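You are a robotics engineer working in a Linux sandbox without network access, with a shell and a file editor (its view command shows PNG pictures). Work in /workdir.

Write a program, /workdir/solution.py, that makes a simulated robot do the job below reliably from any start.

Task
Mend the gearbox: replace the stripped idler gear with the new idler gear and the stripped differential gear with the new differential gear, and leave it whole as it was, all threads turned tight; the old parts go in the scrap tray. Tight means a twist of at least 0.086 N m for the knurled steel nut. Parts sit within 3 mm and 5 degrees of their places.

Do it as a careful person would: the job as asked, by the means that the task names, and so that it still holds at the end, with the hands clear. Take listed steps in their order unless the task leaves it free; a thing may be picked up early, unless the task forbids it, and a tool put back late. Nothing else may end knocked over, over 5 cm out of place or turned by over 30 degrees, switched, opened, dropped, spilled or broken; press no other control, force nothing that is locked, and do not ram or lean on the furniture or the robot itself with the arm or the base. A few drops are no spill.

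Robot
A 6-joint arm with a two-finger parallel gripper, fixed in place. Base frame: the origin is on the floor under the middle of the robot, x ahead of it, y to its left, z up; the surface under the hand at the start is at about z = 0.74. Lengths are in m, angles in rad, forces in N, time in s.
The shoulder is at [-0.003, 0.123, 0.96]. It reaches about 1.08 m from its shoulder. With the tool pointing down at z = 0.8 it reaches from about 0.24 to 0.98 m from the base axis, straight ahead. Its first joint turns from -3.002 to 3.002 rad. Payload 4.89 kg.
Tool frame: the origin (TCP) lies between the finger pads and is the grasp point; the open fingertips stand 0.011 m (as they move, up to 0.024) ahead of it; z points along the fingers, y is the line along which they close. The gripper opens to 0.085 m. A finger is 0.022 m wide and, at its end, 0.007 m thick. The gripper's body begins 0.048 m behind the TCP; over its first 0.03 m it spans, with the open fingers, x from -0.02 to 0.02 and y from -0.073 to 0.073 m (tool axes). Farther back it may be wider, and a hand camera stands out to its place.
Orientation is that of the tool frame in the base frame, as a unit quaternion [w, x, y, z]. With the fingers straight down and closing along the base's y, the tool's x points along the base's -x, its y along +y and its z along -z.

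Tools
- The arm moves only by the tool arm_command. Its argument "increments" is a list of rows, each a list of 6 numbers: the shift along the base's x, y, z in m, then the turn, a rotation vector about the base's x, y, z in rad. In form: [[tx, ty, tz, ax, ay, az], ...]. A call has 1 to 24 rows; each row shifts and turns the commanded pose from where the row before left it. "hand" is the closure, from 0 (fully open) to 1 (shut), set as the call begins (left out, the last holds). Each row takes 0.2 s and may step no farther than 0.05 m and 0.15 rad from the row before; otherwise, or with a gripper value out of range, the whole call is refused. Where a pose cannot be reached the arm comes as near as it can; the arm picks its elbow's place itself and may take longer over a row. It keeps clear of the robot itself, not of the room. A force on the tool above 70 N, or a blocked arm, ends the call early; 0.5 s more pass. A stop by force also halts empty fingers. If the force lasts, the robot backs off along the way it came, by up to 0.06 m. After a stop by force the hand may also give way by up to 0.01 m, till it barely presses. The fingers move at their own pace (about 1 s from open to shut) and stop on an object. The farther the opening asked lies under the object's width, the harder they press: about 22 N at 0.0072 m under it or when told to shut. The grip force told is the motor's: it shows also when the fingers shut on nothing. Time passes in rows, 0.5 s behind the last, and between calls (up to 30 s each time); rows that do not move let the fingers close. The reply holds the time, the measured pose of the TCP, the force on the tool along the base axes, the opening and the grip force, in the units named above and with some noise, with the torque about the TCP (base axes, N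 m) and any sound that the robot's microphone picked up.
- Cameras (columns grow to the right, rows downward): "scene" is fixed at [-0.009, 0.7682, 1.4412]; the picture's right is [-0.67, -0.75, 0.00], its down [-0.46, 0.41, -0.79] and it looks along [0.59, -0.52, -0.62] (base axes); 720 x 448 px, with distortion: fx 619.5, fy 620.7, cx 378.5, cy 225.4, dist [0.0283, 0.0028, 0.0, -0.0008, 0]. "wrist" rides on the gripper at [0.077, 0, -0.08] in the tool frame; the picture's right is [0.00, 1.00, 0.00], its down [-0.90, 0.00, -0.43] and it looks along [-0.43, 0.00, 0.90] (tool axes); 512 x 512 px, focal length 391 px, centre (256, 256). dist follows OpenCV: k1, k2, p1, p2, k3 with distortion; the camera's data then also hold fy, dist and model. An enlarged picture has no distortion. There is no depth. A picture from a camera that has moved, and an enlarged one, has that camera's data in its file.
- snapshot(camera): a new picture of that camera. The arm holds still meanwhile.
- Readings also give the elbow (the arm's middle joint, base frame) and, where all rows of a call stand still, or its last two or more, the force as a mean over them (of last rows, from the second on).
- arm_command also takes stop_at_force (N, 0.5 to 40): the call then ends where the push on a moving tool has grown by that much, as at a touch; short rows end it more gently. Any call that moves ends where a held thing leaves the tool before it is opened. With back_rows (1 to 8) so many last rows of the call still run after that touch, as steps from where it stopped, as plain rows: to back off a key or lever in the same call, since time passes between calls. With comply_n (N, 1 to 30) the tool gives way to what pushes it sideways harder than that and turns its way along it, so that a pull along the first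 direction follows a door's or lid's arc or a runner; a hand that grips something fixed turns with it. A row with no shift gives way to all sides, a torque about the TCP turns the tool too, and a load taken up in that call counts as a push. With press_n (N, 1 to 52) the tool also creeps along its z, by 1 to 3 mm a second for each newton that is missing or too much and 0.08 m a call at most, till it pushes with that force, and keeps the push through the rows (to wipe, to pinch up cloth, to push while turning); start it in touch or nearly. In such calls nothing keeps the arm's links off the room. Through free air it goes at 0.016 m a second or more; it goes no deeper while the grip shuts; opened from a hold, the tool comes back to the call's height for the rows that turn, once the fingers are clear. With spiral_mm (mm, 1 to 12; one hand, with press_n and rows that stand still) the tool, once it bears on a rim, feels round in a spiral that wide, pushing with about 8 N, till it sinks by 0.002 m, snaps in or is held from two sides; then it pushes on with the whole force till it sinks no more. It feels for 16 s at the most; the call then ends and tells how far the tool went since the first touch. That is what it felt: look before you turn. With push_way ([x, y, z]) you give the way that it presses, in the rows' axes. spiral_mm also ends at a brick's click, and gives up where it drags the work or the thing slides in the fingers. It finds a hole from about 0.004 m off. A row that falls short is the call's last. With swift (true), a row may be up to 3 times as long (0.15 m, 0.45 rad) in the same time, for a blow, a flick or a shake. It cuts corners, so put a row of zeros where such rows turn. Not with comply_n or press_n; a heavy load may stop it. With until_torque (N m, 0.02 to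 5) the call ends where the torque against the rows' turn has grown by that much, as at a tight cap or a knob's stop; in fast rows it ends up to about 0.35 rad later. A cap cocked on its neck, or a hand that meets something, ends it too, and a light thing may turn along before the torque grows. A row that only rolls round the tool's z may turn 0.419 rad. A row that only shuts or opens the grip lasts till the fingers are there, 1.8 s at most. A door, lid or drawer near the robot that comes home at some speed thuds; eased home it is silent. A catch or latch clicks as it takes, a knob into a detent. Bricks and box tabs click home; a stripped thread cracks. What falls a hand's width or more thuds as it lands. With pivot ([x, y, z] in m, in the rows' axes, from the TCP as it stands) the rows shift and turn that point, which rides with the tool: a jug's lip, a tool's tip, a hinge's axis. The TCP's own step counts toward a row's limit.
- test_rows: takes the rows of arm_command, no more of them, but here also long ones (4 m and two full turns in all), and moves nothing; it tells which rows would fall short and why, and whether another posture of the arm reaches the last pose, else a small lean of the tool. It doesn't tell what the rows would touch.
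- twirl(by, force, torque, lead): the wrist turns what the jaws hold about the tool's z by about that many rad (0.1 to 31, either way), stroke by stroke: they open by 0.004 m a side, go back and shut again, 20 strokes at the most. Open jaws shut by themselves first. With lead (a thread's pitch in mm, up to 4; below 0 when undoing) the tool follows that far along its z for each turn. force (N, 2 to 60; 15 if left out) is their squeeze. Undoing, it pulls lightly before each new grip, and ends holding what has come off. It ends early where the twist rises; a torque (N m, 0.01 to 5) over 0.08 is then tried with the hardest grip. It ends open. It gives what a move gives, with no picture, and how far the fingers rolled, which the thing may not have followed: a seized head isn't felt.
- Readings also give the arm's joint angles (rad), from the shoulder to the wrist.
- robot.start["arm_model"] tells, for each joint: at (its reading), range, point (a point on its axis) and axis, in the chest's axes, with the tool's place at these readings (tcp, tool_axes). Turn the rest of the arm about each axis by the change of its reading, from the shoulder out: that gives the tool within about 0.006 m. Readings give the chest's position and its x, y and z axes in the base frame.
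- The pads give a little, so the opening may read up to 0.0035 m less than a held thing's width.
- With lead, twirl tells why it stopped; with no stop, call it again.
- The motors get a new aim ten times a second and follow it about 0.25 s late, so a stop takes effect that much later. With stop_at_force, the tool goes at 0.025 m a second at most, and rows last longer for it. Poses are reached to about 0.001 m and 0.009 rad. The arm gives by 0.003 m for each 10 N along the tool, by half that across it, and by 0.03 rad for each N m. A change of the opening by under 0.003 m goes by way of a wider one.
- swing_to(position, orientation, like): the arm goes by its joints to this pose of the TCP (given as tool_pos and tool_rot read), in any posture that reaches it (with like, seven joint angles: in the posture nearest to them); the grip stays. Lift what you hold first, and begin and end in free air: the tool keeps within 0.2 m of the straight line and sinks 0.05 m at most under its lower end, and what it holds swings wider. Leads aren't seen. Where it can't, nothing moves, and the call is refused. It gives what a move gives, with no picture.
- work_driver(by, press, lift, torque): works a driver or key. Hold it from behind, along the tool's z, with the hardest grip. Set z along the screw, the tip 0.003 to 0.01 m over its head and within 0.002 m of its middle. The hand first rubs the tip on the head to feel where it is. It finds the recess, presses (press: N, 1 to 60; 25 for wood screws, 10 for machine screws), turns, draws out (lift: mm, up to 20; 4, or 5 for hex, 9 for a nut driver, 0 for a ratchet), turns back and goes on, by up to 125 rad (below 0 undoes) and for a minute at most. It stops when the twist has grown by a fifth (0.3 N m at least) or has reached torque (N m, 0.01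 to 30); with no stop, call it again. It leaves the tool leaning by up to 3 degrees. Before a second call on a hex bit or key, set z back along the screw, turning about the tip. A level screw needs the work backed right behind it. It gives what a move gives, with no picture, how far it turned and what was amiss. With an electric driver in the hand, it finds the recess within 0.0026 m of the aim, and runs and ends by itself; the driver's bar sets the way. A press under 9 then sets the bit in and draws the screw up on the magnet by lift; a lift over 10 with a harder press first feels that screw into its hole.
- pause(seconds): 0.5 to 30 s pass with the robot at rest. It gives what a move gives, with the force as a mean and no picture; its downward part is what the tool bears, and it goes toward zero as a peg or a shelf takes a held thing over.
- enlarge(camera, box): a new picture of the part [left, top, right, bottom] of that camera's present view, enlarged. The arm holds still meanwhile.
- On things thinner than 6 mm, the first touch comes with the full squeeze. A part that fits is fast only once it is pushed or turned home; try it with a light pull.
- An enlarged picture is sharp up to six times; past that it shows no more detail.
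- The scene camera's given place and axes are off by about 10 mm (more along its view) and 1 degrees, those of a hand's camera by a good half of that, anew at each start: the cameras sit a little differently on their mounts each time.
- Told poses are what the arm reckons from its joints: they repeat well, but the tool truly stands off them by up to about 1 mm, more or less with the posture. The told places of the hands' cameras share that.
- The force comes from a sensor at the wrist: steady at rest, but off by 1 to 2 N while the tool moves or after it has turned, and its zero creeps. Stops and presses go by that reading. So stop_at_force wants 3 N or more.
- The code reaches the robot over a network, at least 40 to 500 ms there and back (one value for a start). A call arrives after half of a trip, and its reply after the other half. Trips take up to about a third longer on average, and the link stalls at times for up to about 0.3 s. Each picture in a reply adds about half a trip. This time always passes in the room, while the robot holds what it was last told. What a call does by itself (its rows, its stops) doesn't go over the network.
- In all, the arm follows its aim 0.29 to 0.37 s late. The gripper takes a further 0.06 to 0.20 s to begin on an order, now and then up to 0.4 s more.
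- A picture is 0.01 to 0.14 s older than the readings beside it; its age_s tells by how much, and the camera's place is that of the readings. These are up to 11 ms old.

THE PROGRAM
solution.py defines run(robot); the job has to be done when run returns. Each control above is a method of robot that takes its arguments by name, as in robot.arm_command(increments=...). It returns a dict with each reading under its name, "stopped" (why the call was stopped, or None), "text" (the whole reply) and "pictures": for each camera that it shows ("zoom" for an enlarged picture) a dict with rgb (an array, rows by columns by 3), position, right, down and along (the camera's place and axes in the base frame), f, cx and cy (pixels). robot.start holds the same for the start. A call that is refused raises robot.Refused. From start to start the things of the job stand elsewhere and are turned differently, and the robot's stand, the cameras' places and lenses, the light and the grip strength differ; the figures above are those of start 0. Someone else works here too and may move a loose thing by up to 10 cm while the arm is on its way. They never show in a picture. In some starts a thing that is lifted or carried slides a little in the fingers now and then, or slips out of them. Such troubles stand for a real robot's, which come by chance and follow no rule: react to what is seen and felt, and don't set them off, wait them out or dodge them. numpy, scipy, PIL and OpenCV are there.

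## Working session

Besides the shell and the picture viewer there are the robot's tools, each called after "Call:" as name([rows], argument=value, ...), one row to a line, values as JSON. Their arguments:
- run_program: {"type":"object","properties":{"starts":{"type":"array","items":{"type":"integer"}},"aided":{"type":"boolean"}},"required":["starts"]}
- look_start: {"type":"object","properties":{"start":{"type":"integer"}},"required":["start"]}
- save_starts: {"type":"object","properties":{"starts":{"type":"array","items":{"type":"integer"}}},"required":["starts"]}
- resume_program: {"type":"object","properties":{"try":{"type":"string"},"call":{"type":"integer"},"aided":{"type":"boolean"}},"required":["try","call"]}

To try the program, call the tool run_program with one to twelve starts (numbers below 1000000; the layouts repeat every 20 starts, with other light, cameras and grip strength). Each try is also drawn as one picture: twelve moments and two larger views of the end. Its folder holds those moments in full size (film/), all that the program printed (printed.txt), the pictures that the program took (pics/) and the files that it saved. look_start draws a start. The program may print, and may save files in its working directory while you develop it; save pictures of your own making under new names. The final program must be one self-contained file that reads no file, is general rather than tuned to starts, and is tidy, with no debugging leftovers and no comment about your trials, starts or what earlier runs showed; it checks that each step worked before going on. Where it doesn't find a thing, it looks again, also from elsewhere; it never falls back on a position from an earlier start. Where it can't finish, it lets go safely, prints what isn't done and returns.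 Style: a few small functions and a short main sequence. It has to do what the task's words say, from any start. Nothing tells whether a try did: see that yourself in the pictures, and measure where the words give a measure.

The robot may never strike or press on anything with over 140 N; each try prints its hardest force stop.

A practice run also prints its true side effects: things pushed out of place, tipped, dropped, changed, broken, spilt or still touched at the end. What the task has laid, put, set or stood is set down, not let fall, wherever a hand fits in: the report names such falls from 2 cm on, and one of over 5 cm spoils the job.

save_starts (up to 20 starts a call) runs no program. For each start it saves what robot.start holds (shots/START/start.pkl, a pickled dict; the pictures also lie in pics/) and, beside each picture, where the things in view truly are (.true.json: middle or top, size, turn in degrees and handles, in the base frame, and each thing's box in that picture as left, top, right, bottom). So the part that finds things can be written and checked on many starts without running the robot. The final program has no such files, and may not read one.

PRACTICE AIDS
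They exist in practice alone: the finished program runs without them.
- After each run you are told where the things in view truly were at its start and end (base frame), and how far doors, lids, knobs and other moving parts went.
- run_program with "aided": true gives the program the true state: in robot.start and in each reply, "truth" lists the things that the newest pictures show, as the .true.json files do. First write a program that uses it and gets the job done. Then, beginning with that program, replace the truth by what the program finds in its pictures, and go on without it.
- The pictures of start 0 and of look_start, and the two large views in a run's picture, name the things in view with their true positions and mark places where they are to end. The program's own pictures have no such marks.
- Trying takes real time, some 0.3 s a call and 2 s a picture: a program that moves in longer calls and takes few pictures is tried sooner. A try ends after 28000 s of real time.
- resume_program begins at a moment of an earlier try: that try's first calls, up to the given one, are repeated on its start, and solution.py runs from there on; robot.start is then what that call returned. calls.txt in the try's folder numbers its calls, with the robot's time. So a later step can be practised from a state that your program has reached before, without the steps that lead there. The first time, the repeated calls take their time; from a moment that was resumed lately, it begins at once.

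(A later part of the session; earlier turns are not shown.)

```bash
cd /workdir && cat src/c_vision.py src/d_arm.py
```

```text
# ---------------------------------------------------------------- fitting shapes to pictures

class View:
    """A picture and its camera, whose told place is corrected by the mount's error (shift and turn)."""

    def __init__(self, picture, mount=np.zeros(6), grey=0.):
        self.rgb, self.grey = picture["rgb"].astype(np.float32), grey
        self.focal, self.centre = picture["f"], np.array([picture["cx"], picture["cy"]]) - .5
        axes = Rot.from_matrix(np.c_[picture["right"], picture["down"], picture["along"]])
        self.told, self.mount, self.blurred = pose_of(picture["position"], axes.as_rotvec()), mount, {}

    def project(self, points, mount=None):
        mount = self.mount if mount is None else mount
        local = carry(inv(self.told @ pose_of(mount[:3], mount[3:])), points)
        return local[..., :2] / np.maximum(local[..., 2:], MM) * self.focal + self.centre

    def scale(self, point):
        return self.focal / norm(point - self.told[:3, 3])

    def inside(self, pixels):
        return np.all((pixels > 4) & (pixels < np.array(self.rgb.shape[1::-1]) - 5), -1)

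    def sample(self, pixels, blur=.7):
        blur = round(max(blur, .7), 1)
        if blur not in self.blurred:
            self.blurred[blur] = cv2.GaussianBlur(self.rgb, (0, 0), blur)
        flat = np.zeros((pixels.size // 1024 + 1, 512, 2), np.float32)
        flat.ravel()[:pixels.size] = pixels.ravel()
        values = cv2.remap(self.blurred[blur], flat, None, cv2.INTER_LINEAR, borderMode=cv2.BORDER_REPLICATE)
        return values.reshape(-1, 3)[:pixels.size // 2].reshape(pixels.shape[:-1] + (3,))

    def tint(self, points):
        colour = self.sample(self.project(points), 1.5)
        return (colour[..., 0] - colour[..., 2]) / (colour[..., 0] + colour[..., 2] + 10) - self.grey

    def trace(self, shape, pose):
        """The pixels of a shape's samples and the outward normals there."""
        pixels = self.project(carry(pose, shape[:, :3]))
        along = self.project(carry(pose, shape[:, :3] + 1e-4 * np.cross((0, 0, 1), shape[:, 3:6]))) - pixels
        return pixels, along[..., ::-1] * (-1, 1) / (norm(along, axis=-1, keepdims=True) + 1e-9)

    def contrast(self, shape, pixels, normals, width):
        """The change of colour, of the expected kind, across each sample and along it."""
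        out, side = normals * width, normals[..., ::-1] * (-width, width)
        inner, outer, left, right = (self.sample(pixels + step, .7 * width) for step in (-out, out, side, -side))
        level, colour = (inner + outer).mean(-1) + 20, shape[:, 6:]
        across, along = (np.where(colour.any(-1), (change * colour).sum(-1), np.sqrt((change ** 2).mean(-1))) / level
                         for change in (inner - outer, left - right))
        return across, np.abs(along)


def match(views, shape, poses, width):
    """For each pose, how much of the shape's edges the views show there (up to 1), give or take width."""
    scores, batch = [[]], 100000 // len(shape)
    for first in range(0, len(poses), batch):
        some, total = poses[first:first + batch], 0
        for view in views:
            pixels, normals = view.trace(shape, some)
            across, along = view.contrast(shape, pixels, normals, max(1, width * view.scale(poses[:, :3, 3].mean(0))))
            seen = view.inside(pixels)
            value = seen * (across - along) / (np.abs(across) + along + .03)
            total = total + value.sum(-1) / np.maximum(seen.sum(-1), .7 * len(shape))
        scores.append(total / len(views))
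    return np.concatenate(scores)


def search(views, shape, pose, width, x=(0,), y=(0,), z=(0,), rx=(0,), ry=(0,), rz=(0,)):
    """The best match among these changes to a pose, or to several; they are in the pose's own axes."""
    steps = grid(x, y, z, rx, ry, rz)
    changes = pose_of(steps[:, :3], steps[:, 3:] * (1, 1, 0)) @ upright(yaw=steps[:, 5])
    poses = (pose[..., None, :, :] @ changes).reshape(-1, 4, 4)
    return poses[match(views, shape, poses, width).argmax()]


def nearest_edges(view, shape, pose, reach):
    """For each sample the pixel of the nearest fitting edge, its normal, its strength and a tolerance."""
    pixels, normals = view.trace(shape, pose)
    reach = max(1.5, reach * view.scale(pose[:3, 3]))
    offsets = span(1.5 * reach, .15 * reach)
    across, along = view.contrast(shape, pixels + offsets[:, None, None] * normals, normals, max(1, reach / 4))
    value = np.maximum(across - along, 0)[1:-1] * (across[1:-1] >= across[:-2]) * (across[1:-1] > across[2:])
    value = value / (value + .05) * np.exp(-.5 * (offsets[1:-1, None] / reach) ** 2)
    best, each = value.argmax(0), np.arange(len(shape))
    before, top, after = (across[best + k, each] for k in range(3))
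    fraction = np.clip(.5 * (before - after) / np.minimum(before - 2 * top + after, -1e-6), -.5, .5)
    found = pixels + (offsets[best + 1] + fraction * .15 * reach)[:, None] * normals
    return found, normals, value[best, each] * view.inside(pixels), np.full(len(shape), reach / 2.5)


def refine(views, shape, pose, spread, reaches=(1, .6, .4, .4), mount_spread=np.zeros(6)):
    """Fit the pose, within its spread, to the nearest edges; also the views' mount if that has a spread."""
    spread, change, mount = np.r_[spread, mount_spread], np.zeros(12), views[0].mount
    free = np.flatnonzero(spread)

    def misfit(c):
        points = carry(pose @ pose_of(c[:3], c[3:6]), shape[:, :3])
        return ((np.concatenate([view.project(points, mount + c[6:]) for view in views]) - found) * normals).sum(-1)

    for reach in reaches:
        edges = [nearest_edges(view, shape, pose @ pose_of(change[:3], change[3:6]), reach * MM) for view in views]
        found, normals, strength, tolerance = map(np.concatenate, zip(*edges))
        slope = (np.array([misfit(change + 1e-5 * np.eye(12)[i]) for i in free]) - misfit(change)) / 1e-5
        for _ in range(4):
            error = misfit(change)
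            weighted = slope * strength / (1 + (error / tolerance) ** 2) ** 2 / (1 + tolerance ** 2)
            change[free] -= np.linalg.solve(weighted @ slope.T + np.diag(spread[free] ** -2.),
                                            weighted @ error + change[free] / spread[free] ** 2)
        for view in views:
            view.mount = mount + change[6:]
    pose = pose @ pose_of(change[:3], change[3:6])
    return pose, match(views, shape, pose[None], .3 * MM)[0]


def peaks(poses, scores, least, apart, count):
    """The best few poses that lie apart from each other."""
    found, scores = [], scores.copy()
    while len(found) < count and len(scores) and scores.max() > least:
        found.append(poses[scores.argmax()])
        scores[norm(poses[:, :2, 3] - found[-1][:2, 3], axis=1) < apart] = -1
    return found


def floor_in_view(view, z, step):
    """Points of the level plane at this height that the picture shows."""
    origin, axis = view.told[:3, 3], view.told[:3, 2]
    distance = (z - origin[2]) / min(axis[2], -.3)
    points = grid(span(.8 * distance, step), span(.8 * distance, step), [0]) + origin + distance * axis
    points[:, 2] = z
    return points[view.inside(view.project(points))]


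def tinted(view, points, face, tint):
    """Which of the points have that tint round them."""
    value = np.median(view.tint(points[:, None] + face[::2, :3]), -1)
    return (value > tint[0]) & (value < tint[1])


def spun(points, count):
    """An upright pose at each point for each of so many yaws."""
    return (upright(points)[:, None] @ upright(yaw=np.arange(count) * TURN / count)).reshape(-1, 4, 4)


def spot_gearbox(view):
    """Likely poses of the whole gearbox: a blue disc and an orange one of the right sizes, side by side."""
    points = floor_in_view(view, TABLE_Z + BOARD_THICK + 32 * MM, 4 * MM)
    poses = spun(points[tinted(view, points, ring(20, 0, ANY), NAVY)], 48) @ upright((0, 24 * MM, -32 * MM))
    poses = poses[tinted(view, carry(poses, [(0, 38 * MM, 56 * MM)])[:, 0], SPUR.face, ORANGE)]
    shape = np.vstack([shifted(RIM[RIM[:, 1] < .01], 0, 32), shifted(SPUR.outline[:32], 38, 56), STOPS[::2]])
    return peaks(poses, match([view], shape, poses, 3 * MM), .1, .03, 3)


def spot_part(view, part, floor):
    """Likely poses of a loose part that lies about at the floor's height."""
    kind = part.kind
    points = floor_in_view(view, floor + kind.height, 2 * MM if kind is not COVER else 4 * MM)
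    poses = spun(points[tinted(view, points, kind.face, part.tint)], 48 if kind is COVER else 1)
    width = {NUT: 1.3, COVER: 4}.get(kind, 2.5) * MM
    return peaks(poses, match([view], kind.outline, poses, width), .25, .02, 6)


def fit_part(views, part, guess):
    """A part's pose near the guess, leaning or not, and how well it matches."""
    kind, near = part.kind, span(12 * MM, 1.2 * MM)
    pose = search(views, kind.core, upright(guess[:3, 3], yaw_of(guess)), 1.2 * MM, near, near, span(12 * MM, 2 * MM))
    pose, _ = refine(views, kind.core, pose, (.003, .003, .003, .01, .01, .1), (1.5, 1, .6))
    fits = []
    for leans in ((0,), span(.6, .05)):
        start = search(views, kind.shape[::2], pose, .5 * MM, rx=leans, ry=leans, rz=kind.spins)
        start = search(views, kind.shape, start, .5 * MM, rz=span(min(kind.pitch / 2, .55), .01))
        fits.append(refine(views, kind.shape, start, (.002, .002, .002, .1, .1, .1 * bool(kind.pitch))))
    pose, score = max(fits, key=lambda fit: fit[1])
    tint = np.median([view.tint(carry(pose, kind.face[:, :3])) for view in views])
    return pose, score * (part.tint[0] < tint < part.tint[1])


def spot_tray(view, floor):
    """The tray's pose if the picture shows all of it, else None."""
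    step = 2 * MM
    points = floor_in_view(view, floor + 20 * MM, step)
    red, green, blue = view.sample(view.project(points), 1.5).T
    points = points[(red > 1.8 * green + 5) & (green < 1.4 * blue + 5)]
    if len(points) < 1500:
        return None
    points = points[norm(points - np.median(points, 0), axis=1) < .095]
    (x, y), (a, b), degrees = cv2.minAreaRect(points[:, :2].astype(np.float32))
    whole = .1 < min(a, b) < .125 and .12 < max(a, b) < .145
    return upright((x, y, floor), np.radians(degrees) + (a > b) * TURN / 4) if whole else None


def fit_mount(views, case):
    """From views of the whole gearbox: its pose and how well it matches. Sets the views' mount."""
    points, pixels = WHOLE[::8, :3], []
    for view in views:
        near = span(30 * MM, 2.5 * MM)
        pose = search([view], WHOLE[::3], case, 2.5 * MM, near, near, span(12 * MM, 6 * MM), rz=span(.08, .04))
        pose, _ = refine([view], WHOLE, pose, (.005,) * 3 + (.02,) * 3, (3, 2, 1.5, 1, .6))
        pixels.append(view.project(carry(pose, points)))

    def placed(change):
        return case @ upright((change[6], change[7], 0), change[8])

    def misfit(change):
        seen = [view.project(carry(placed(change), points), change[:6]) for view in views]
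        return np.r_[.1 * np.ravel(np.subtract(seen, pixels)), change[:6] / .01]

    change = least_squares(misfit, np.zeros(9), x_scale=MM, loss="soft_l1", f_scale=.2).x
    for view in views:
        view.mount = change[:6]
    return refine(views, WHOLE, placed(change), (.003, .003, 0, 0, 0, .02), (1.5, 1, .6, .4), np.full(6, .005))


def fit_held(view, kind, hand, load):
    """A held part's pose and how well it matches: about as it was gripped, unless it is seen to have slid."""
    near = span(14 * MM, MM)
    place = search([view], kind.core, hand @ load, MM, near, near)[:3, 3]
    sight = (place - view.told[:3, 3]) / norm(place - view.told[:3, 3])
    in_line = upright(place + np.outer(span(18 * MM, 1.5 * MM), sight), yaw_of(hand))
    kept = search([view], kind.shape, hand @ upright(grid([0], span(1.2 * MM, .4 * MM), [0])) @ load, .5 * MM,
                  rz=kind.spins / 2)
    slid = search([view], kind.shape[::2], in_line, .4 * MM, ry=span(.6, .05), rz=yaw_of(load) + kind.spins)
    turns = (.02, .02, .05 * bool(kind.pitch))
    kept = refine([view], kind.shape, kept, (.0002, .0002, .0004, *turns))
    slid = refine([view], kind.shape, slid, (.001, .001, .002, *turns))
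    return slid if slid[1] > kept[1] + .06 else kept

# ---------------------------------------------------------------- the arm

OPEN, SHUT = .085, 0.
LEAD = .7 * MM  # a nut's rise for each turn
STILL = [0.] * 6
GAPS = np.array([0, 8.8, 17.2, 25.2, 34.4, 42.4, 51.2, 68.5, 85.3]) * MM
CLOSURES = [1, .9, .8, .7, .6, .5, .4, .2, 0]
TIPS = np.array([24.4, 24.5, 24.6, 24.3, 23.6, 22.7, 21.2, 17.3, 11.3]) * MM


def fingertips(gap):
    """How far the fingertips reach below the hand's origin."""
    return np.interp(gap, GAPS, TIPS)


class Arm:
    def __init__(self, robot):
        self.robot, self.reading = robot, robot.start
        self.aim = self.pose

    @property
    def pose(self):
        turn = Rot.from_quat(np.roll(self.reading["tool_rot"], -1)) * Rot.from_rotvec((0, np.pi, 0))
        return pose_of(self.reading["tool_pos"], turn.as_rotvec())

    @property
    def gap(self):
        return self.reading["finger_gap"]

    def middle_yaw(self, pose):
        """The hand's yaw at that place with the wrist in the middle of its range."""
        return self.reading["joint angles"][0] + wrap(bearing(pose) - bearing(self.pose))

    def unwound(self, pose):
        return self.middle_yaw(pose) + wrap(yaw_of(pose) - self.middle_yaw(pose))

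    def between(self, target, count):
        """Evenly spaced poses from the present aim to the target, both included."""
        ends = [np.r_[pose[:3, 3], self.unwound(pose),
                      Rot.from_matrix((upright(yaw=-yaw_of(pose)) @ pose)[:3, :3]).as_rotvec()]
                for pose in (self.aim, target)]
        way = np.linspace(*ends, count + 1)
        return upright(way[:, :3], way[:, 3]) @ pose_of(turn=way[:, 4:])

    def command(self, rows, gap=None, **options):
        """Run the rows; False if the call was stopped."""
        if gap is not None:
            options["hand"] = float(np.interp(gap, GAPS, CLOSURES))
        self.reading = self.robot.arm_command(increments=np.array(rows, float).tolist(), **options)
        if self.reading["stopped"]:
            self.aim = self.pose
        return not self.reading["stopped"]

    def move(self, target, gap=None, step=.04, **options):
        """Go straight to the target; False if something stopped the hand on the way."""
        path = self.between(target, 20)
        turning = Rot.from_matrix(path[1:, :3, :3] @ path[:-1, :3, :3].transpose(0, 2, 1)).magnitude().max() * 20
        path = self.between(target, 1 + int(max(norm(target[:3, 3] - self.aim[:3, 3]) / step, turning / .14)))
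        turns = Rot.from_matrix(path[1:, :3, :3] @ path[:-1, :3, :3].transpose(0, 2, 1)).as_rotvec()
        rows = np.vstack([np.c_[np.diff(path[:, :3, 3], axis=0), turns], STILL])
        if not all(self.command(some, gap, **options) for some in np.array_split(rows, 1 + (len(rows) - 1) // 24)):
            return False
        self.aim = target
        return True

    def go(self, target, gap=None, **options):
        if not self.move(target, gap, **options):
            raise Trouble(f"the hand was stopped: {self.reading['stopped']}")

    def line_up(self, target):
        """Come down to the target in two guarded legs, each of which makes good the error of the last."""
        for height in (5 * MM, 0):
            self.aim = self.pose
            self.go(raised(target, height), step=5 * MM, stop_at_force=6)

    def feel(self, z, force=4):
        """Move slowly up or down to that height; True if the hand met something first."""
        return not self.move(at_height(self.aim, z), step=2 * MM, stop_at_force=force)

    def set_gap(self, gap):
        self.command([STILL], gap)

    def roll(self, yaw, gap, rise=0., step=.41, **options):
        """Set the fingers, then turn the wrist alone; False if the call was stopped."""
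        turn = yaw - self.unwound(self.aim)
        count = 1 + int(abs(turn) / step)
        self.aim = raised(self.aim, rise) @ upright(yaw=turn)
        return self.command([STILL, [0, 0, rise, 0, 0, 0]] + [[0, 0, 0, 0, 0, turn / count]] * count, gap, **options)

    def twirl(self, yaw, torque):
        """From that yaw, give the nut between the fingers one tightening stroke; True if its twist rose so high."""
        self.roll(yaw, NUT.width + 7 * MM)
        self.reading = self.robot.twirl(by=.9, force=60, torque=torque, lead=LEAD / MM)
        self.aim = self.pose
        return "torque asked" in (self.reading["stopped"] or "")

    def swing(self, target):
        """Go round the robot to the target, high above the things on the table."""
        level = max(self.aim[2, 3], TABLE_Z + .34)
        self.go(at_height(self.aim, level), OPEN)
        turn = bearing(target) - bearing(self.aim)
        ahead = upright(yaw=-turn) @ at_height(target, level)
        count = 1 + int(abs(turn) / .4)
        for share, pose in zip(np.linspace(0, 1, count + 1)[1:], self.between(ahead, count)[1:]):
            self.go(upright(yaw=share * turn) @ pose)
```

```bash
cd /workdir && cat src/e_bench.py src/f_work.py src/g_job.py
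```

```text
# ---------------------------------------------------------------- knowing where things are

GOOD_FIT, FAIR_FIT = .4, .28
SURVEY = [(x, y, .25) for x in (-.06, -.22) for y in (-.14, .05, -.33, .22)]  # places of the hand over the case


class Bench:
    """Looks for the things on the bench and keeps track of them."""

    def __init__(self, robot, parts):
        self.robot, self.arm, self.parts = robot, Arm(robot), parts
        self.lens = View(robot.start["pictures"]["wrist"])
        self.camera = inv(self.arm.pose) @ self.lens.told
        self.mount, self.grey = np.zeros(6), 0.
        self.case = self.tray = None
        self.held = self.load = None  # the part in the hand and its pose in the hand's frame

    @property
    def floor(self):
        return self.case[2, 3]

    def look(self, points=None):
        """A picture from the hand's camera, enlarged on the points if they are given."""
        if points is None:
            return View(self.robot.snapshot(camera="wrist")["pictures"]["wrist"], self.mount, self.grey)
        self.lens.told, size = self.arm.pose @ self.camera, len(self.lens.rgb)
        pixels = self.lens.project(points, self.mount)
        half = int(min(np.ptp(pixels, axis=0).max() / 2 + 36, size / 2))
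        middle = np.clip((pixels.min(0) + pixels.max(0)) / 2, half, size - half).astype(int)
        box = np.r_[middle - half, middle + half].tolist()
        return View(self.robot.enlarge(camera="wrist", box=box)["pictures"]["zoom"], self.mount, self.grey)

    def travel(self, target, gap=None):
        """Go to the target, or to as low above it as is safe, passing over all that stands in between."""
        hang, reach = TIPS.max(), .06
        if self.held:
            body = carry(self.load, footprint(self.held.kind) - (0, 0, self.held.kind.height))
            hang, reach = max(hang, -body[:, 2].min()), max(.03, norm(body[:, :2], axis=1).max()) + .01
        path = self.arm.between(target, 20)
        over = np.all(np.abs(carry(inv(self.case), path[:, :3, 3])[:, :2]) < np.add((.031, .075), reach), axis=1)
        levels = self.floor + hang + np.where(over, BOX_TOP + 8 * MM, 36 * MM)
        low = np.flatnonzero(over & (path[:, 2, 3] < levels - MM))
        stops = {20, *low[:1], *low[-1:]} | ({0} if path[0, 2, 3] < levels[0] - MM else set())
        for index in sorted(stops):
            self.arm.go(at_height(path[index], max(levels[index], path[index, 2, 3])), gap if index else None,
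                        step=.03 if self.held else .045)

    def ground(self, points, margin=0., but=None):
        """The height of what stands under each point, or within the margin of it."""
        heights = np.full(points.shape[:-1], self.floor - BOARD_THICK)
        for frame, blocks in ((self.case, CASE_BLOCKS), (self.tray, TRAY_BLOCKS * (self.tray is not None))):
            for x, y, half_x, half_y, top in np.multiply(blocks, MM):
                within = np.abs(carry(inv(frame), points)[..., :2] - (x, y)) < np.add((half_x, half_y), margin)
                heights[within.all(-1) & (heights < self.floor + top)] = self.floor + top
        for part in self.parts:
            if part is not but and part.pose is not None:
                for y, radius in np.multiply(part.kind.discs, MM):
                    centre = carry(part.pose, (0, y, 0))
                    within = norm(points[..., :2] - centre[:2], axis=-1) < radius + margin
                    heights[within & (heights < centre[2])] = centre[2]
        return heights

    def set_case(self, pose):
        self.case = pose
        for part in self.parts:
            if part.mounted:
                part.pose = pose @ part.seat

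    def find_gearbox(self):
        """Find the whole gearbox, and learn from it how the hand's camera sits."""
        start = self.arm.aim
        for turn in (0, .7, -.7):
            if turn:
                self.arm.swing(upright(yaw=turn) @ start)
            scene = View(self.robot.snapshot(camera="scene")["pictures"]["scene"])
            for guess in spot_gearbox(scene):
                self.arm.swing(guess @ upright((-.08, 0, 0)))
                if any(self.calibrate(pose) for pose in spot_gearbox(self.look())):
                    return
        raise Trouble("the gearbox was not found")

    def calibrate(self, guess):
        self.case, self.mount, views = guess, np.zeros(6), []
        for place, yaw in (((-.08, -.14, .25), 0), ((-.06, .05, .25), 0), ((0, 0, .15), -ACROSS), ((0, 0, .15), 0),
                           ((0, 0, .15), ACROSS)):
            self.travel(guess @ upright(place, yaw))
            views.append(self.look())
        pose, score = fit_mount(views, guess)
        if score < GOOD_FIT:
            return False
        self.arm.go(pose @ upright((0, 38 * MM, BOX_TOP + fingertips(SHUT) + .025), ACROSS), SHUT)
        if not self.arm.feel(self.arm.aim[2, 3] - .05):
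            raise Trouble("the top of the gearbox was not felt")
        rise = self.arm.pose[2, 3] - fingertips(SHUT) - BOX_TOP - pose[2, 3]
        self.mount = views[0].mount + np.r_[rise * views[0].told[2, :3], 0, 0, 0]
        self.set_case(raised(pose, rise))
        self.grey = np.median(views[0].tint(carry(pose, grid(span(.06, .01), span(.08, .01) - .19, [0]))))
        self.arm.go(raised(self.arm.aim, .04))
        return True

    def find_case(self):
        for place, yaw, reach, step in (((0, 0, .135), 0, 8 * MM, MM), ((0, 0, .135), ACROSS, 8 * MM, MM),
                                        ((-.06, 0, .25), 0, .12, 4 * MM)):
            self.travel(self.case @ upright(place, yaw), OPEN)
            views, near = [self.look()], span(reach, step)
            pose = search(views, np.vstack([CASE, STOPS])[::2], self.case, step, near, near,
                          rz=span(4 * reach, 10 * step))
            pose, score = refine(views, CASE, pose, (.003, .003, 0, 0, 0, .03), (step / MM, 1, .6, .4))
            if score > FAIR_FIT:
                return self.set_case(pose)
        raise Trouble("the case was not found")

    def survey(self, near):
        """Pictures of the bench from above, beginning near that place."""
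        stands = self.case @ upright(SURVEY)
        for index in np.argsort(norm(stands[:, :2, 3] - near[:2, 3], axis=1)):
            self.travel(stands[index], OPEN)
            yield self.look()

    def find_tray(self):
        for view in self.survey(self.case @ upright((0, .2, 0)) if self.tray is None else self.tray):
            pose = spot_tray(view, self.floor)
            if pose is not None:
                self.tray = pose @ upright(yaw=np.pi * (np.cos(yaw_of(pose) - yaw_of(self.case)) < 0))
                return
        raise Trouble("the scrap tray was not found")

    def inspect(self, part, guess):
        """Look at a part closely from two sides; its pose is noted if it is really there."""
        views = []
        for side in sorted((-.7, .7), key=lambda side: abs(wrap(yaw_of(self.case) + side - yaw_of(self.arm.aim)))):
            height = .125 if part.kind is COVER else .08
            self.travel(upright(guess[:3, 3] + (0, 0, height), yaw_of(self.case) + side), OPEN)
            views.append(self.look(carry(guess, footprint(part.kind))))
        pose, score = fit_part(views, part, guess)
        if score > GOOD_FIT:
            part.pose = pose
        return score > GOOD_FIT

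    def find(self, part):
        """Find a part where it was last seen, or else anywhere on the bench."""
        if part.pose is not None and self.inspect(part, part.pose):
            return
        others = np.array([other.pose[:3, 3] for other in self.parts if other is not part and other.pose is not None])
        for view in self.survey(self.case @ upright((0, -.14, 0)) if part.pose is None else part.pose):
            for guess in spot_part(view, part, self.floor):
                apart = norm(view.project(others) - view.project(guess[:3, 3]), axis=1).min()
                if apart > 12 * MM * view.scale(guess[:3, 3]) and self.inspect(part, guess):
                    return
        raise Trouble(f"the {part.name} was not found")


# ---------------------------------------------------------------- handling the parts

THREAD = 4.3 * MM  # a nut's rise from tight to free
PLAY = 12 * MM  # how much wider than a part the fingers open
TIGHT, FIRM = .125, .18  # N m: the twist that must be felt on a nut, and what it then gets if the grip allows


class Mechanic(Bench):
    """Takes parts off, lays them down and fits them."""

    def best_grip(self, part):
        """The hand's pose in the part's frame: across it if there is room for the fingers."""
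        kind = part.kind
        ahead = yaw_of(part.pose if kind in (SPUR, COVER) else self.case) + ACROSS - yaw_of(part.pose)
        turns = np.arange(2) * np.pi if kind is COVER else np.arange(36) * TURN / 36
        grips = upright((0, kind.grip_y, fingertips(kind.width) - kind.depth), ahead + turns)
        hands = part.pose @ grips
        tips = carry(hands, finger_points(kind))
        room = sum(np.minimum((tips[..., 2] - self.ground(tips, margin, part)).min(-1), MM) for margin in (0, 3 * MM))
        wrist = np.array([abs(self.arm.unwound(hand) - self.arm.middle_yaw(hand)) for hand in hands])
        cost = np.abs(wrap(turns)) + 5 * np.abs(hands[:, 2, 1]) - room / MM + 20 * np.maximum(wrist - 2.3, 0)
        return grips[cost.argmin()]

    def reach_for(self, part):
        """Bring the open fingers down round a part."""
        if lean_of(part.pose) < .06:
            part.pose = upright(part.pose[:3, 3], yaw_of(part.pose))
        hand = part.pose @ self.best_grip(part)
        above = hand @ upright((0, 0, part.kind.depth + 3 * MM))
        self.travel(raised(above, .02), part.kind.width + PLAY)
        self.arm.line_up(above)
        self.arm.aim = self.arm.pose
        self.arm.go(hand, step=2.5 * MM, stop_at_force=4)

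    def check_grip(self):
        part = self.held
        if abs(self.arm.gap - part.kind.width + MM) > 3.5 * MM:
            raise Trouble(f"the {part.name} is not in the hand")

    def see_grip(self):
        """Look how the part lies in the fingers, for it may have slid; False if that cannot be made out."""
        self.check_grip()
        part, hand = self.held, self.arm.pose
        pose, score = fit_held(self.look(carry(hand @ self.load, footprint(part.kind))), part.kind, hand, self.load)
        if score > FAIR_FIT:
            self.load = inv(hand) @ pose
        return score > FAIR_FIT

    def pick_up(self, part):
        """Grip a part, unscrew it if it is a nut on its thread, and lift it clear."""
        self.reach_for(part)
        on_pin = self.is_on_pin(part)
        clear = self.entry(part) - (part.pose[2, 3] - self.floor - part.seat[2, 3]) if on_pin else 8 * MM
        if part.kind is NUT and part.mounted:
            clear -= self.turn_nut(part, 6.8 * TURN, SHUT)
        part.mounted = False
        for _ in range(8):
            self.arm.set_gap(SHUT)
            start = self.arm.aim
            self.held, self.load = part, inv(self.arm.pose) @ part.pose
            self.load[1, 3] = 0  # the fingers centre it
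            self.check_grip()
            if not self.arm.feel(start[2, 3] + clear, 6):
                return self.check_grip()
            self.check_grip()
            self.held = None
            self.arm.go(start, part.kind.width + PLAY, step=2 * MM)
            if part.kind is not NUT or not on_pin:
                break
            self.turn_nut(part, TURN, SHUT)
        raise Trouble(f"the {part.name} does not come free")

    def let_go(self):
        part, self.held = self.held, None
        part.pose = self.arm.pose @ self.load
        self.arm.set_gap(part.kind.width + PLAY)

    def hand_for(self, pose):
        """The hand's pose that brings the held part to that pose, or to one that looks the same."""
        miss = wrap(yaw_of(self.case) + ACROSS - yaw_of(pose @ inv(self.load)))
        pitch = self.held.kind.pitch
        return pose @ upright(yaw=miss - wrap(miss, pitch) if pitch else miss) @ inv(self.load)

    def free_place(self, frame, floor, wish):
        """A pose for the held part on a floor of that frame, near the wished place, with room for the fingers."""
        part, level = self.held, frame[2, 3] + floor
        places = grid(span(.08, .01), span(.28, .01), [floor + part.kind.height])
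        poses = frame @ upright(places[np.argsort(norm(places[:, :2] - wish, axis=1))])
        for spare in (12 * MM, 4 * MM):
            fingers = carry(inv(poses[0]) @ self.hand_for(poses[0]), finger_points(part.kind, spare))
            around = np.vstack([footprint(part.kind, spare), fingers])
            for pose in poses:
                if (self.ground(carry(pose, around), but=part).max() < level + MM
                        and self.ground(carry(pose, footprint(part.kind)), but=part).min() > level - MM):
                    return pose
        raise Trouble(f"there is no room for the {part.name}")

    def lay_down(self, pose):
        self.travel(self.hand_for(pose))
        self.see_grip()
        hand = self.hand_for(pose)
        self.arm.move(raised(hand, 10 * MM), step=5 * MM, stop_at_force=6)
        self.check_grip()
        if not self.arm.feel(hand[2, 3] - 12 * MM, 3.5):
            raise Trouble(f"the {self.held.name} met no floor")
        self.let_go()

    def lay_aside(self):
        wish = (-.05, .2) if self.held.kind is COVER else (0, -.14)
        self.lay_down(self.free_place(self.case, 0, wish))

    def entry(self, part):
        """How high over its seat a part is clear of its pin."""
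        return part.pin_top - part.seat[2, 3] + part.kind.height + 3 * MM

    def offset(self, part):
        """A part's pose as seen from its seat."""
        return inv(self.case @ part.seat) @ part.pose

    def is_on_pin(self, part):
        x, y, z = self.offset(part)[:3, 3]
        return np.hypot(x, y) < 2.5 * MM and -2 * MM < z < self.entry(part) - 6 * MM

    def is_seated(self, part):
        offset = self.offset(part)
        spin = wrap(yaw_of(offset), part.kind.pitch) if part.kind.pitch else 0
        return self.is_on_pin(part) and offset[2, 3] < 1.5 * MM and lean_of(offset) < .07 and abs(spin) < .07

    def insert(self):
        """Slide the held part over its pin, feeling for the hole where it catches."""
        part, seat = self.held, self.case @ self.held.seat
        self.travel(self.hand_for(seat))
        self.see_grip()
        hand = self.hand_for(seat)
        self.arm.line_up(raised(hand, self.entry(part)))
        if not self.see_grip():
            raise Trouble(f"the {part.name} does not lie right in the hand")
        hand = self.hand_for(seat)
        self.arm.aim = self.arm.pose
        self.arm.go(raised(hand, self.entry(part) - MM), step=2 * MM)
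        rest = hand[2, 3] + (THREAD if part.kind is NUT else 0)
        for _ in range(8):
            before = self.arm.pose[2, 3]
            self.arm.feel(rest - 4 * MM)
            self.check_grip()
            if self.arm.pose[2, 3] < rest + 2 * MM:
                return self.let_go()
            if self.arm.pose[2, 3] > before - MM:
                self.arm.command([STILL] * 5, press_n=6, spiral_mm=3)
                self.arm.aim = self.arm.pose
        raise Trouble(f"the {part.name} does not go on")

    def swing_room(self, nut):
        """The yaws between which the hand may turn a nut: less where it stands beside the shaft."""
        beside = 0 < abs(nut.seat[1, 3] - 38 * MM) < .05
        if beside:
            return self.arm.unwound(self.case @ upright(yaw=ACROSS)) + np.array([-.8, .8])
        return self.arm.middle_yaw(nut.pose) + np.array([-2.7, 2.7])

    def turn_nut(self, nut, angle, gap):
        """Turn a nut stroke by stroke (above 0 undoes), following it along its thread; gives how far it rose."""
        low, high = self.swing_room(nut)
        count, before = 1 + int(abs(angle) / (high - low)), nut.pose[2, 3]
        begin = (low + high - angle / count) / 2
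        seat, rise = self.floor + nut.seat[2, 3], 0.
        for _ in range(count):
            free = self.arm.roll(begin, NUT.width + 7 * MM, rise) and self.arm.roll(begin + angle / count, gap)
            if not free or abs(self.arm.gap - NUT.width + MM) > 2.5 * MM:
                raise Trouble(f"the {nut.name} could not be turned")
            rise = np.clip(nut.pose[2, 3] + angle / count * LEAD / TURN, seat, seat + THREAD) - nut.pose[2, 3]
            nut.pose = raised(nut.pose, rise)
        nut.pose = raised(nut.pose, -rise)
        return nut.pose[2, 3] - before

    def tighten(self, nut):
        """Run a nut down its stud with a light grip, then turn it with a hard one till the twist is there."""
        height = np.clip(self.offset(nut)[2, 3], 0, THREAD)
        nut.pose = raised(self.case @ nut.seat, height)
        self.reach_for(nut)
        self.turn_nut(nut, -(height / LEAD + .3) * TURN, NUT.width - 4 * MM)
        begin = self.arm.unwound(self.case @ upright(yaw=ACROSS + .4))
        if not any(self.arm.twirl(begin, TIGHT) for _ in range(12)):
            raise Trouble(f"the {nut.name} does not get tight")
        self.arm.twirl(begin, FIRM)
        nut.mounted = True

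    def recover(self):
        """After a step went wrong: lift the hand, and lay down what it still holds."""
        part = self.held
        if part and self.arm.gap < part.kind.width - 4.5 * MM:
            part.pose = at_height(self.arm.pose @ self.load, self.floor + part.kind.height)
            self.held = None
        if not self.held and self.arm.gap < OPEN - PLAY:
            self.arm.set_gap(self.arm.gap + PLAY / 2)
        self.arm.aim = self.arm.pose
        self.arm.move(at_height(self.arm.aim, max(self.arm.aim[2, 3], self.floor + .11)), step=5 * MM, stop_at_force=10)
        if self.held:
            self.lay_aside()


# ---------------------------------------------------------------- the steps: each says True once it sees its result

def locate(mechanic, part):
    mechanic.find(part)
    return True


def set_aside(mechanic, part):
    if part.mounted:
        mechanic.find_case()
    else:
        mechanic.find(part)
        x, y, z = carry(inv(mechanic.case), part.pose[:3, 3])
        if lean_of(part.pose) < .1 and z < part.kind.height + 2 * MM and (abs(x) > .06 or abs(y) > .1):
            return True
    mechanic.pick_up(part)
    mechanic.lay_aside()


def scrap(mechanic, part):
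    if part.mounted:
        mechanic.find_case()
        if mechanic.inspect(part, part.pose):  # the new gear is to mesh as this one does
            part.seat[:] = part.seat @ upright(yaw=wrap(yaw_of(mechanic.offset(part)), part.kind.pitch))
        mechanic.find_tray()
        part.pose = mechanic.case @ part.seat
    else:
        mechanic.find_tray()
        mechanic.find(part)
        x, y, z = carry(inv(mechanic.tray), part.pose[:3, 3])
        if abs(x) < .045 and abs(y) < .055 and z < TRAY_FLOOR + part.kind.height + 3 * MM:
            return True
    mechanic.pick_up(part)
    mechanic.lay_down(mechanic.free_place(mechanic.tray, TRAY_FLOOR, (0, .03 if part.kind is IDLER else -.02)))


def fit(mechanic, part):
    mechanic.find_case()
    mechanic.find(part)
    if mechanic.is_seated(part) and (part.mounted or part.kind is not NUT):
        part.mounted = True
        return True
    if part.kind is NUT and mechanic.is_on_pin(part) and not part.mounted:
        mechanic.tighten(part)
    else:
        mechanic.pick_up(part)
        mechanic.insert()


def persist(mechanic, step, part):
    """Repeat a step till it is seen to be done."""
    trouble = None
    for _ in range(8):
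        try:
            if trouble:
                mechanic.recover()
            trouble = None
            if step(mechanic, part):
                return
        except Trouble as error:
            trouble = error
    raise trouble or Trouble(f"the {part.name} does not stay where it is put")


def withdraw(mechanic):
    """Leave the hand empty and clear of the work."""
    try:
        if mechanic.case is not None:
            mechanic.recover()
            mechanic.travel(mechanic.case @ upright((-.08, 0, .25)), OPEN)
    except Trouble as trouble:
        print(f"The hand could not withdraw: {trouble}.")


def run(robot):
    top_nut = make_part("spur gear's nut", NUT, STEEL, 38, 68, 67)
    spur = make_part("spur gear", SPUR, ORANGE, 38, 56, 67)
    nuts = [make_part("cover's nut", NUT, STEEL, y, 44, 43) for y in (-66, 66)]
    cover = make_part("cover", COVER, NAVY, 0, 32, 67)
    old = [make_part("stripped idler gear", IDLER, BROWN, 15, 28, 27),
           make_part("stripped differential gear", DIFF, BROWN, -24, 42, 27)]
    new = [Part(gear.name.replace("stripped", "new"), gear.kind, WHITE, gear.seat, gear.pin_top) for gear in old]
    outer = [top_nut, spur, *nuts, cover]
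    mechanic = Mechanic(robot, outer + old + new)
    steps = ([(locate, gear) for gear in new] + [(set_aside, part) for part in outer]
             + [(scrap, gear) for gear in old] + [(fit, part) for part in new + outer[::-1]])
    try:
        mechanic.find_gearbox()
        mechanic.find_tray()
        while steps:
            persist(mechanic, *steps[0])
            steps.pop(0)
        print("The gearbox is mended.")
    except (Trouble, robot.Refused) as trouble:
        left = "; ".join(f"{step.__name__.replace('_', ' ')} the {part.name}" for step, part in steps)
        print(f"Stopped, because {trouble}. Not done: {left}.")
    withdraw(mechanic)
```

```bash
cd /workdir && cat devwrap.py && cat lg.sh tr.sh mm.py dv.py build.sh && ls runs | tail -30
```

```text
# ======== practice-only logging ========
import time as _time, traceback as _tb, pickle as _pk, functools as _ft
_L=open('log.txt','w',buffering=1); _S={'n':0,'t':0,'truth':[],'pics':[],'rec':[]}
def log(*a): print(f"[{_S['n']} {_S['t']:.0f}]",*a,file=_L)
def _f(p):
    return 'None' if p is None else f"({p[0,3]*1e3:.1f} {p[1,3]*1e3:.1f} {p[2,3]*1e3:.1f} y{np.degrees(yaw_of(p)):.1f} l{np.degrees(lean_of(p)):.1f})"
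_SKIP=('tool_pos','tool_rot','contact_force','ft_torque','finger_gap','grip_force','joint','elbow','chest','clock','mean force')
class _Robot:
    def __init__(s,r): s._r=r; s.start=r.start; s.Refused=r.Refused
    def __getattr__(s,k):
        def call(**kw):
            _S['n']+=1
            try: r=getattr(s._r,k)(**kw)
            except s._r.Refused as e:
                log('REFUSED',k,e); raise
            _S['t']=r.get('clock',_S['t'])
            if k in('snapshot','enlarge'):
                _S['pics'].append(_S['n']); _S['truth']=r.get('truth',[])
                for t in _S['truth']:
                    if 'centre' in t:
                        key=f"{t['name']} {t['centre']} yaw {t['yaw']} tilt {t['tilt']}"
                        if key not in _S.setdefault('seen',set()): _S['seen'].add(key); log('   T',key)
            elif 'tool_pos' in r:
                a=Arm.__new__(Arm); a.reading=r
                ex=' | '.join(l for l in r['text'].split('\n') if not l.startswith(_SKIP))
                o={q:(round(v,2) if isinstance(v,float) else v) for q,v in kw.items() if q!='increments'}
                log('  .',len(kw.get('increments',[])),o,_f(a.pose),'F',r['contact_force'],'Tz',r['ft_torque'][2],'gap',r['finger_gap'],r['grip_force'],('STOP '+str(r['stopped'])[:90] if r['stopped'] else ''),ex[:200] if 'sound' in ex or 'spiral_mm' in kw or r['stopped'] else '')
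            return r
        return call
def _true(part,pose):
    c=carry(pose,(0,0,-part.kind.height/2)); name={'spur gear':'spur gear','cover':'gearbox cover'}.get(part.name,'knurled steel nut' if 'nut' in part.name else part.name.replace('new ',''))
    T=[t for t in _S['truth'] if t['name']==name and 'centre' in t]
    if not T: return ''
    t=min(T,key=lambda t:norm(c-t['centre'])); return f"err {((c-t['centre'])*1e3).round(1).tolist()} true yaw {t['yaw']} tilt {t['tilt']}"
def _wrapfit(name):
    f=globals()[name]
    def g(views,part,guess):
        t=_time.process_time(); pose,score=f(views,part,guess); pics=_S['pics'][-len(views):]
        log(' FIT',name,part.name,pics,f'{score:.2f}',_f(pose),'moved',_f(inv(guess)@pose),_true(part,pose),f'{_time.process_time()-t:.1f}s')
        _S['rec'].append((name,part.name,pics,views[0].mount,guess,pose,score,_S['truth'])); _pk.dump(_S['rec'],open('rec.pkl','wb'))
        return pose,score
    globals()[name]=g
_wrapfit('fit_part')
_fh=fit_held
def fit_held(view,kind,hand,load):
    t=_time.process_time(); pose,score=_fh(view,kind,hand,load); pics=_S['pics'][-1:]; part=_S['m'].held
    log(' FIT held',part.name,pics,f'{score:.2f}',_f(pose),'slid',_f(inv(hand)@pose@inv(upright(yaw=yaw_of(load)))-np.pad(load[:3,3:],((0,1),(3,0)))),_true(part,pose),f'{_time.process_time()-t:.1f}s')
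    _S['rec'].append(('fit_held',part.name,pics,view.mount,(hand,load),pose,score,_S['truth'])); _pk.dump(_S['rec'],open('rec.pkl','wb'))
    return pose,score
_fm=fit_mount
def fit_mount(views,case):
    pose,score=_fm(views,case); log(' MOUNT',f'{score:.2f}',views[0].mount.round(4),_f(pose),[round(float(match([v],WHOLE,pose[None],.0003)[0]),2) for v in views]); return pose,score
_rf=refine
def refine(views,shape,*a,**k):
    pose,score=_rf(views,shape,*a,**k)
    if shape is CASE: log(' CASE',_S['pics'][-1],f'{score:.2f}',_f(pose))
    return pose,score
def _wrapm(cls,name):
    f=getattr(cls,name)
    def g(s,*a,**k):
        _S['m']=s; log('>',name,*[x.name for x in a if isinstance(x,Part)])
        try: r=f(s,*a,**k)
        except Trouble as e:
            if not getattr(e,'seen',0): log('TROUBLE',e); e.seen=1
            raise
        if name=='calibrate': log(' CAL',s.mount.round(4),round(s.grey,3),_f(s.case))
        if name=='find_tray': log(' TRAY',_f(inv(s.case)@s.tray))
        if name=='find' : log(' OFFSET',a[0].name,_f(s.offset(a[0])))
        if name=='see_grip' : log(' LOAD',s.held.name,_f(s.load))
        return r
    setattr(cls,name,g)
for _n in 'calibrate find_case find_tray find pick_up lay_down insert tighten recover see_grip let_go'.split(): _wrapm(Mechanic,_n)
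_ps=persist
def persist(m,step,part):
    log('STEP',step.__name__,part.name); return _ps(m,step,part)
_run=run
def run(robot):
    try: _run(_Robot(robot))
    except Exception:
        log('CRASH',_tb.format_exc()); print(_tb.format_exc()[-600:])
    log('END')
#!/bin/bash
# lg.sh run from to : log lines of calls in a range
awk -v a=$2 -v b=$3 '{n=substr($1,2)+0; if(n>=a&&n<=b)print}' runs/$1/log.txt | cut -c1-${4:-200}
#!/bin/bash
# troubles, spirals, sounds and slides of the tries of a batch
for d in runs/$1_*; do echo "== ${d#runs/} $(tail -1 $d/log.txt)"; grep -E 'TROUBLE|CRASH|REFUSED|spiral_mm|sound|FIT held' $d/log.txt | grep -v -E 'FIT held.*slid \(-?[01]\.[0-9] -?[01]\.[0-9] -?[01]\.[0-9] y-?[0-9]\.[0-9] l[012]\.' | sed -E 's/ +FIT held/ held/; s/\([^)]*\) slid/slid/; s/true yaw.*tilt/tilt/; s/; the commanded pose.*//; s/  \. 5 .*spiral_mm.: 3\}/ spiral/; s/ F \[.*gap/ gap/; s/stopped in row [0-9]*: //' | cut -c1-${2:-150}; done
import sys
from dv import *
run=sys.argv[1]; cols=int(sys.argv[2]); size=int(sys.argv[3]); M=picmap(run); ims=[]
for n in sys.argv[4:]:
    im=cv2.imread(M[int(n)]); im=cv2.resize(im,None,fx=size/im.shape[1],fy=size/im.shape[1],interpolation=cv2.INTER_AREA); cv2.putText(im,n,(5,18),0,.6,(0,255,0),2); ims.append(im)
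tile(ims,cols,'v/a.jpg')
import json,glob,pickle,sys
from core import *
np.set_printoptions(precision=4,suppress=True,linewidth=200)
def load(path):
    d=json.load(open(path[:-4]+'.json')); d={k:(np.array(v) if isinstance(v,list) else v) for k,v in d.items()}
    d['rgb']=cv2.imread(path)[...,::-1].copy(); return d
def pics(run): return sorted(glob.glob(f'runs/{run}/pics/*.png'))
def truth(s):
    T={}
    for c in('scene','wrist'):
        for t in json.load(open(f'shots/{s%20}/pics/000_{c}.true.json'))['things']: T[t['name']]=t
    return T
def box0(s):
    c=truth(s)['gearbox cover']; return pose_of([*c['centre'][:2],.749],[0,0,np.radians(c['yaw']+90)])
def draw(view,items,k=2,gamma=.75):
    im=cv2.resize((255*(view.rgb/255)**gamma).astype(np.uint8)[...,::-1],None,fx=k,fy=k,interpolation=cv2.INTER_CUBIC)
    for shape,pose,col in items:
        px,n=view.trace(shape,pose); ok=view.inside(px)
        for p,m,o in zip(px,n,ok):
            if not o: continue
            p=(p+.5)*k-.5; t=m[::-1]*(-1,1)*1.2
            cv2.line(im,tuple(((p-t)*16).astype(int).tolist()),tuple(((p+t)*16).astype(int).tolist()),col,1,cv2.LINE_AA,4)
    return im
def tile(ims,cols,out):
    H=max(i.shape[0] for i in ims);W=max(i.shape[1] for i in ims); rows=(len(ims)+cols-1)//cols
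    M=np.zeros((rows*H,cols*W,3),np.uint8)
    for k,i in enumerate(ims): M[k//cols*H:k//cols*H+i.shape[0],k%cols*W:k%cols*W+i.shape[1]]=i
    cv2.imwrite(out,M,[1,90])
def ortho(view,pose,z,half,res,centre=(0,0),grid=10,gamma=.6):
    gx,gy=np.meshgrid(np.arange(-half[0],half[0]+1e-9,res)+centre[0],np.arange(-half[1],half[1]+1e-9,res)+centre[1],indexing='ij')
    uv=view.project(carry(pose,np.stack([gx,gy,0*gx+z],-1)*MM)).astype(np.float32)
    im=(255*(np.clip(cv2.remap(view.rgb,uv,None,cv2.INTER_CUBIC),0,255)/255)**gamma).astype(np.uint8)[...,::-1].copy()
    if grid:
        for x in np.arange(-300,300,grid):
            for y in np.arange(-300,300,grid):
                i,j=round((x-centre[0]+half[0])/res),round((y-centre[1]+half[1])/res)
                if 0<=i<im.shape[0] and 0<=j<im.shape[1]: cv2.drawMarker(im,(j,i),(0,255,0) if x and y else (0,0,255),0,5)
    return im
def picmap(run):
    calls=[int(l.split()[0]) for l in open(f'runs/{run}/calls.txt') if 'snapshot' in l or 'enlarge' in l]
    files=[f for f in pics(run) if '/000_' not in f]; files.sort(key=lambda f:int(f.split('/')[-1].split('_')[0]))
    return dict(zip(calls,files))
def recs(run): return pickle.load(open(f'runs/{run}/rec.pkl','rb'))
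#!/bin/bash
cd /workdir; cat src/[a-z]_*.py > core.py
if [ "$1" = final ]; then cp core.py solution.py; elif [ "$1" = dev ]; then cat core.py devwrap.py $2 > solution.py; fi
010_start18
010_start2
010_start3
010_start5
010_start7
010_start8
011_start0
011_start3
011_start8
012_start1
012_start2
012_start4
012_start6
012_start8
013_start0
013_start8
014_start0
014_start8
015_start10
015_start11
015_start12
015_start13
015_start14
015_start15
015_start16
015_start17
015_start18
015_start5
015_start7
015_start9
```

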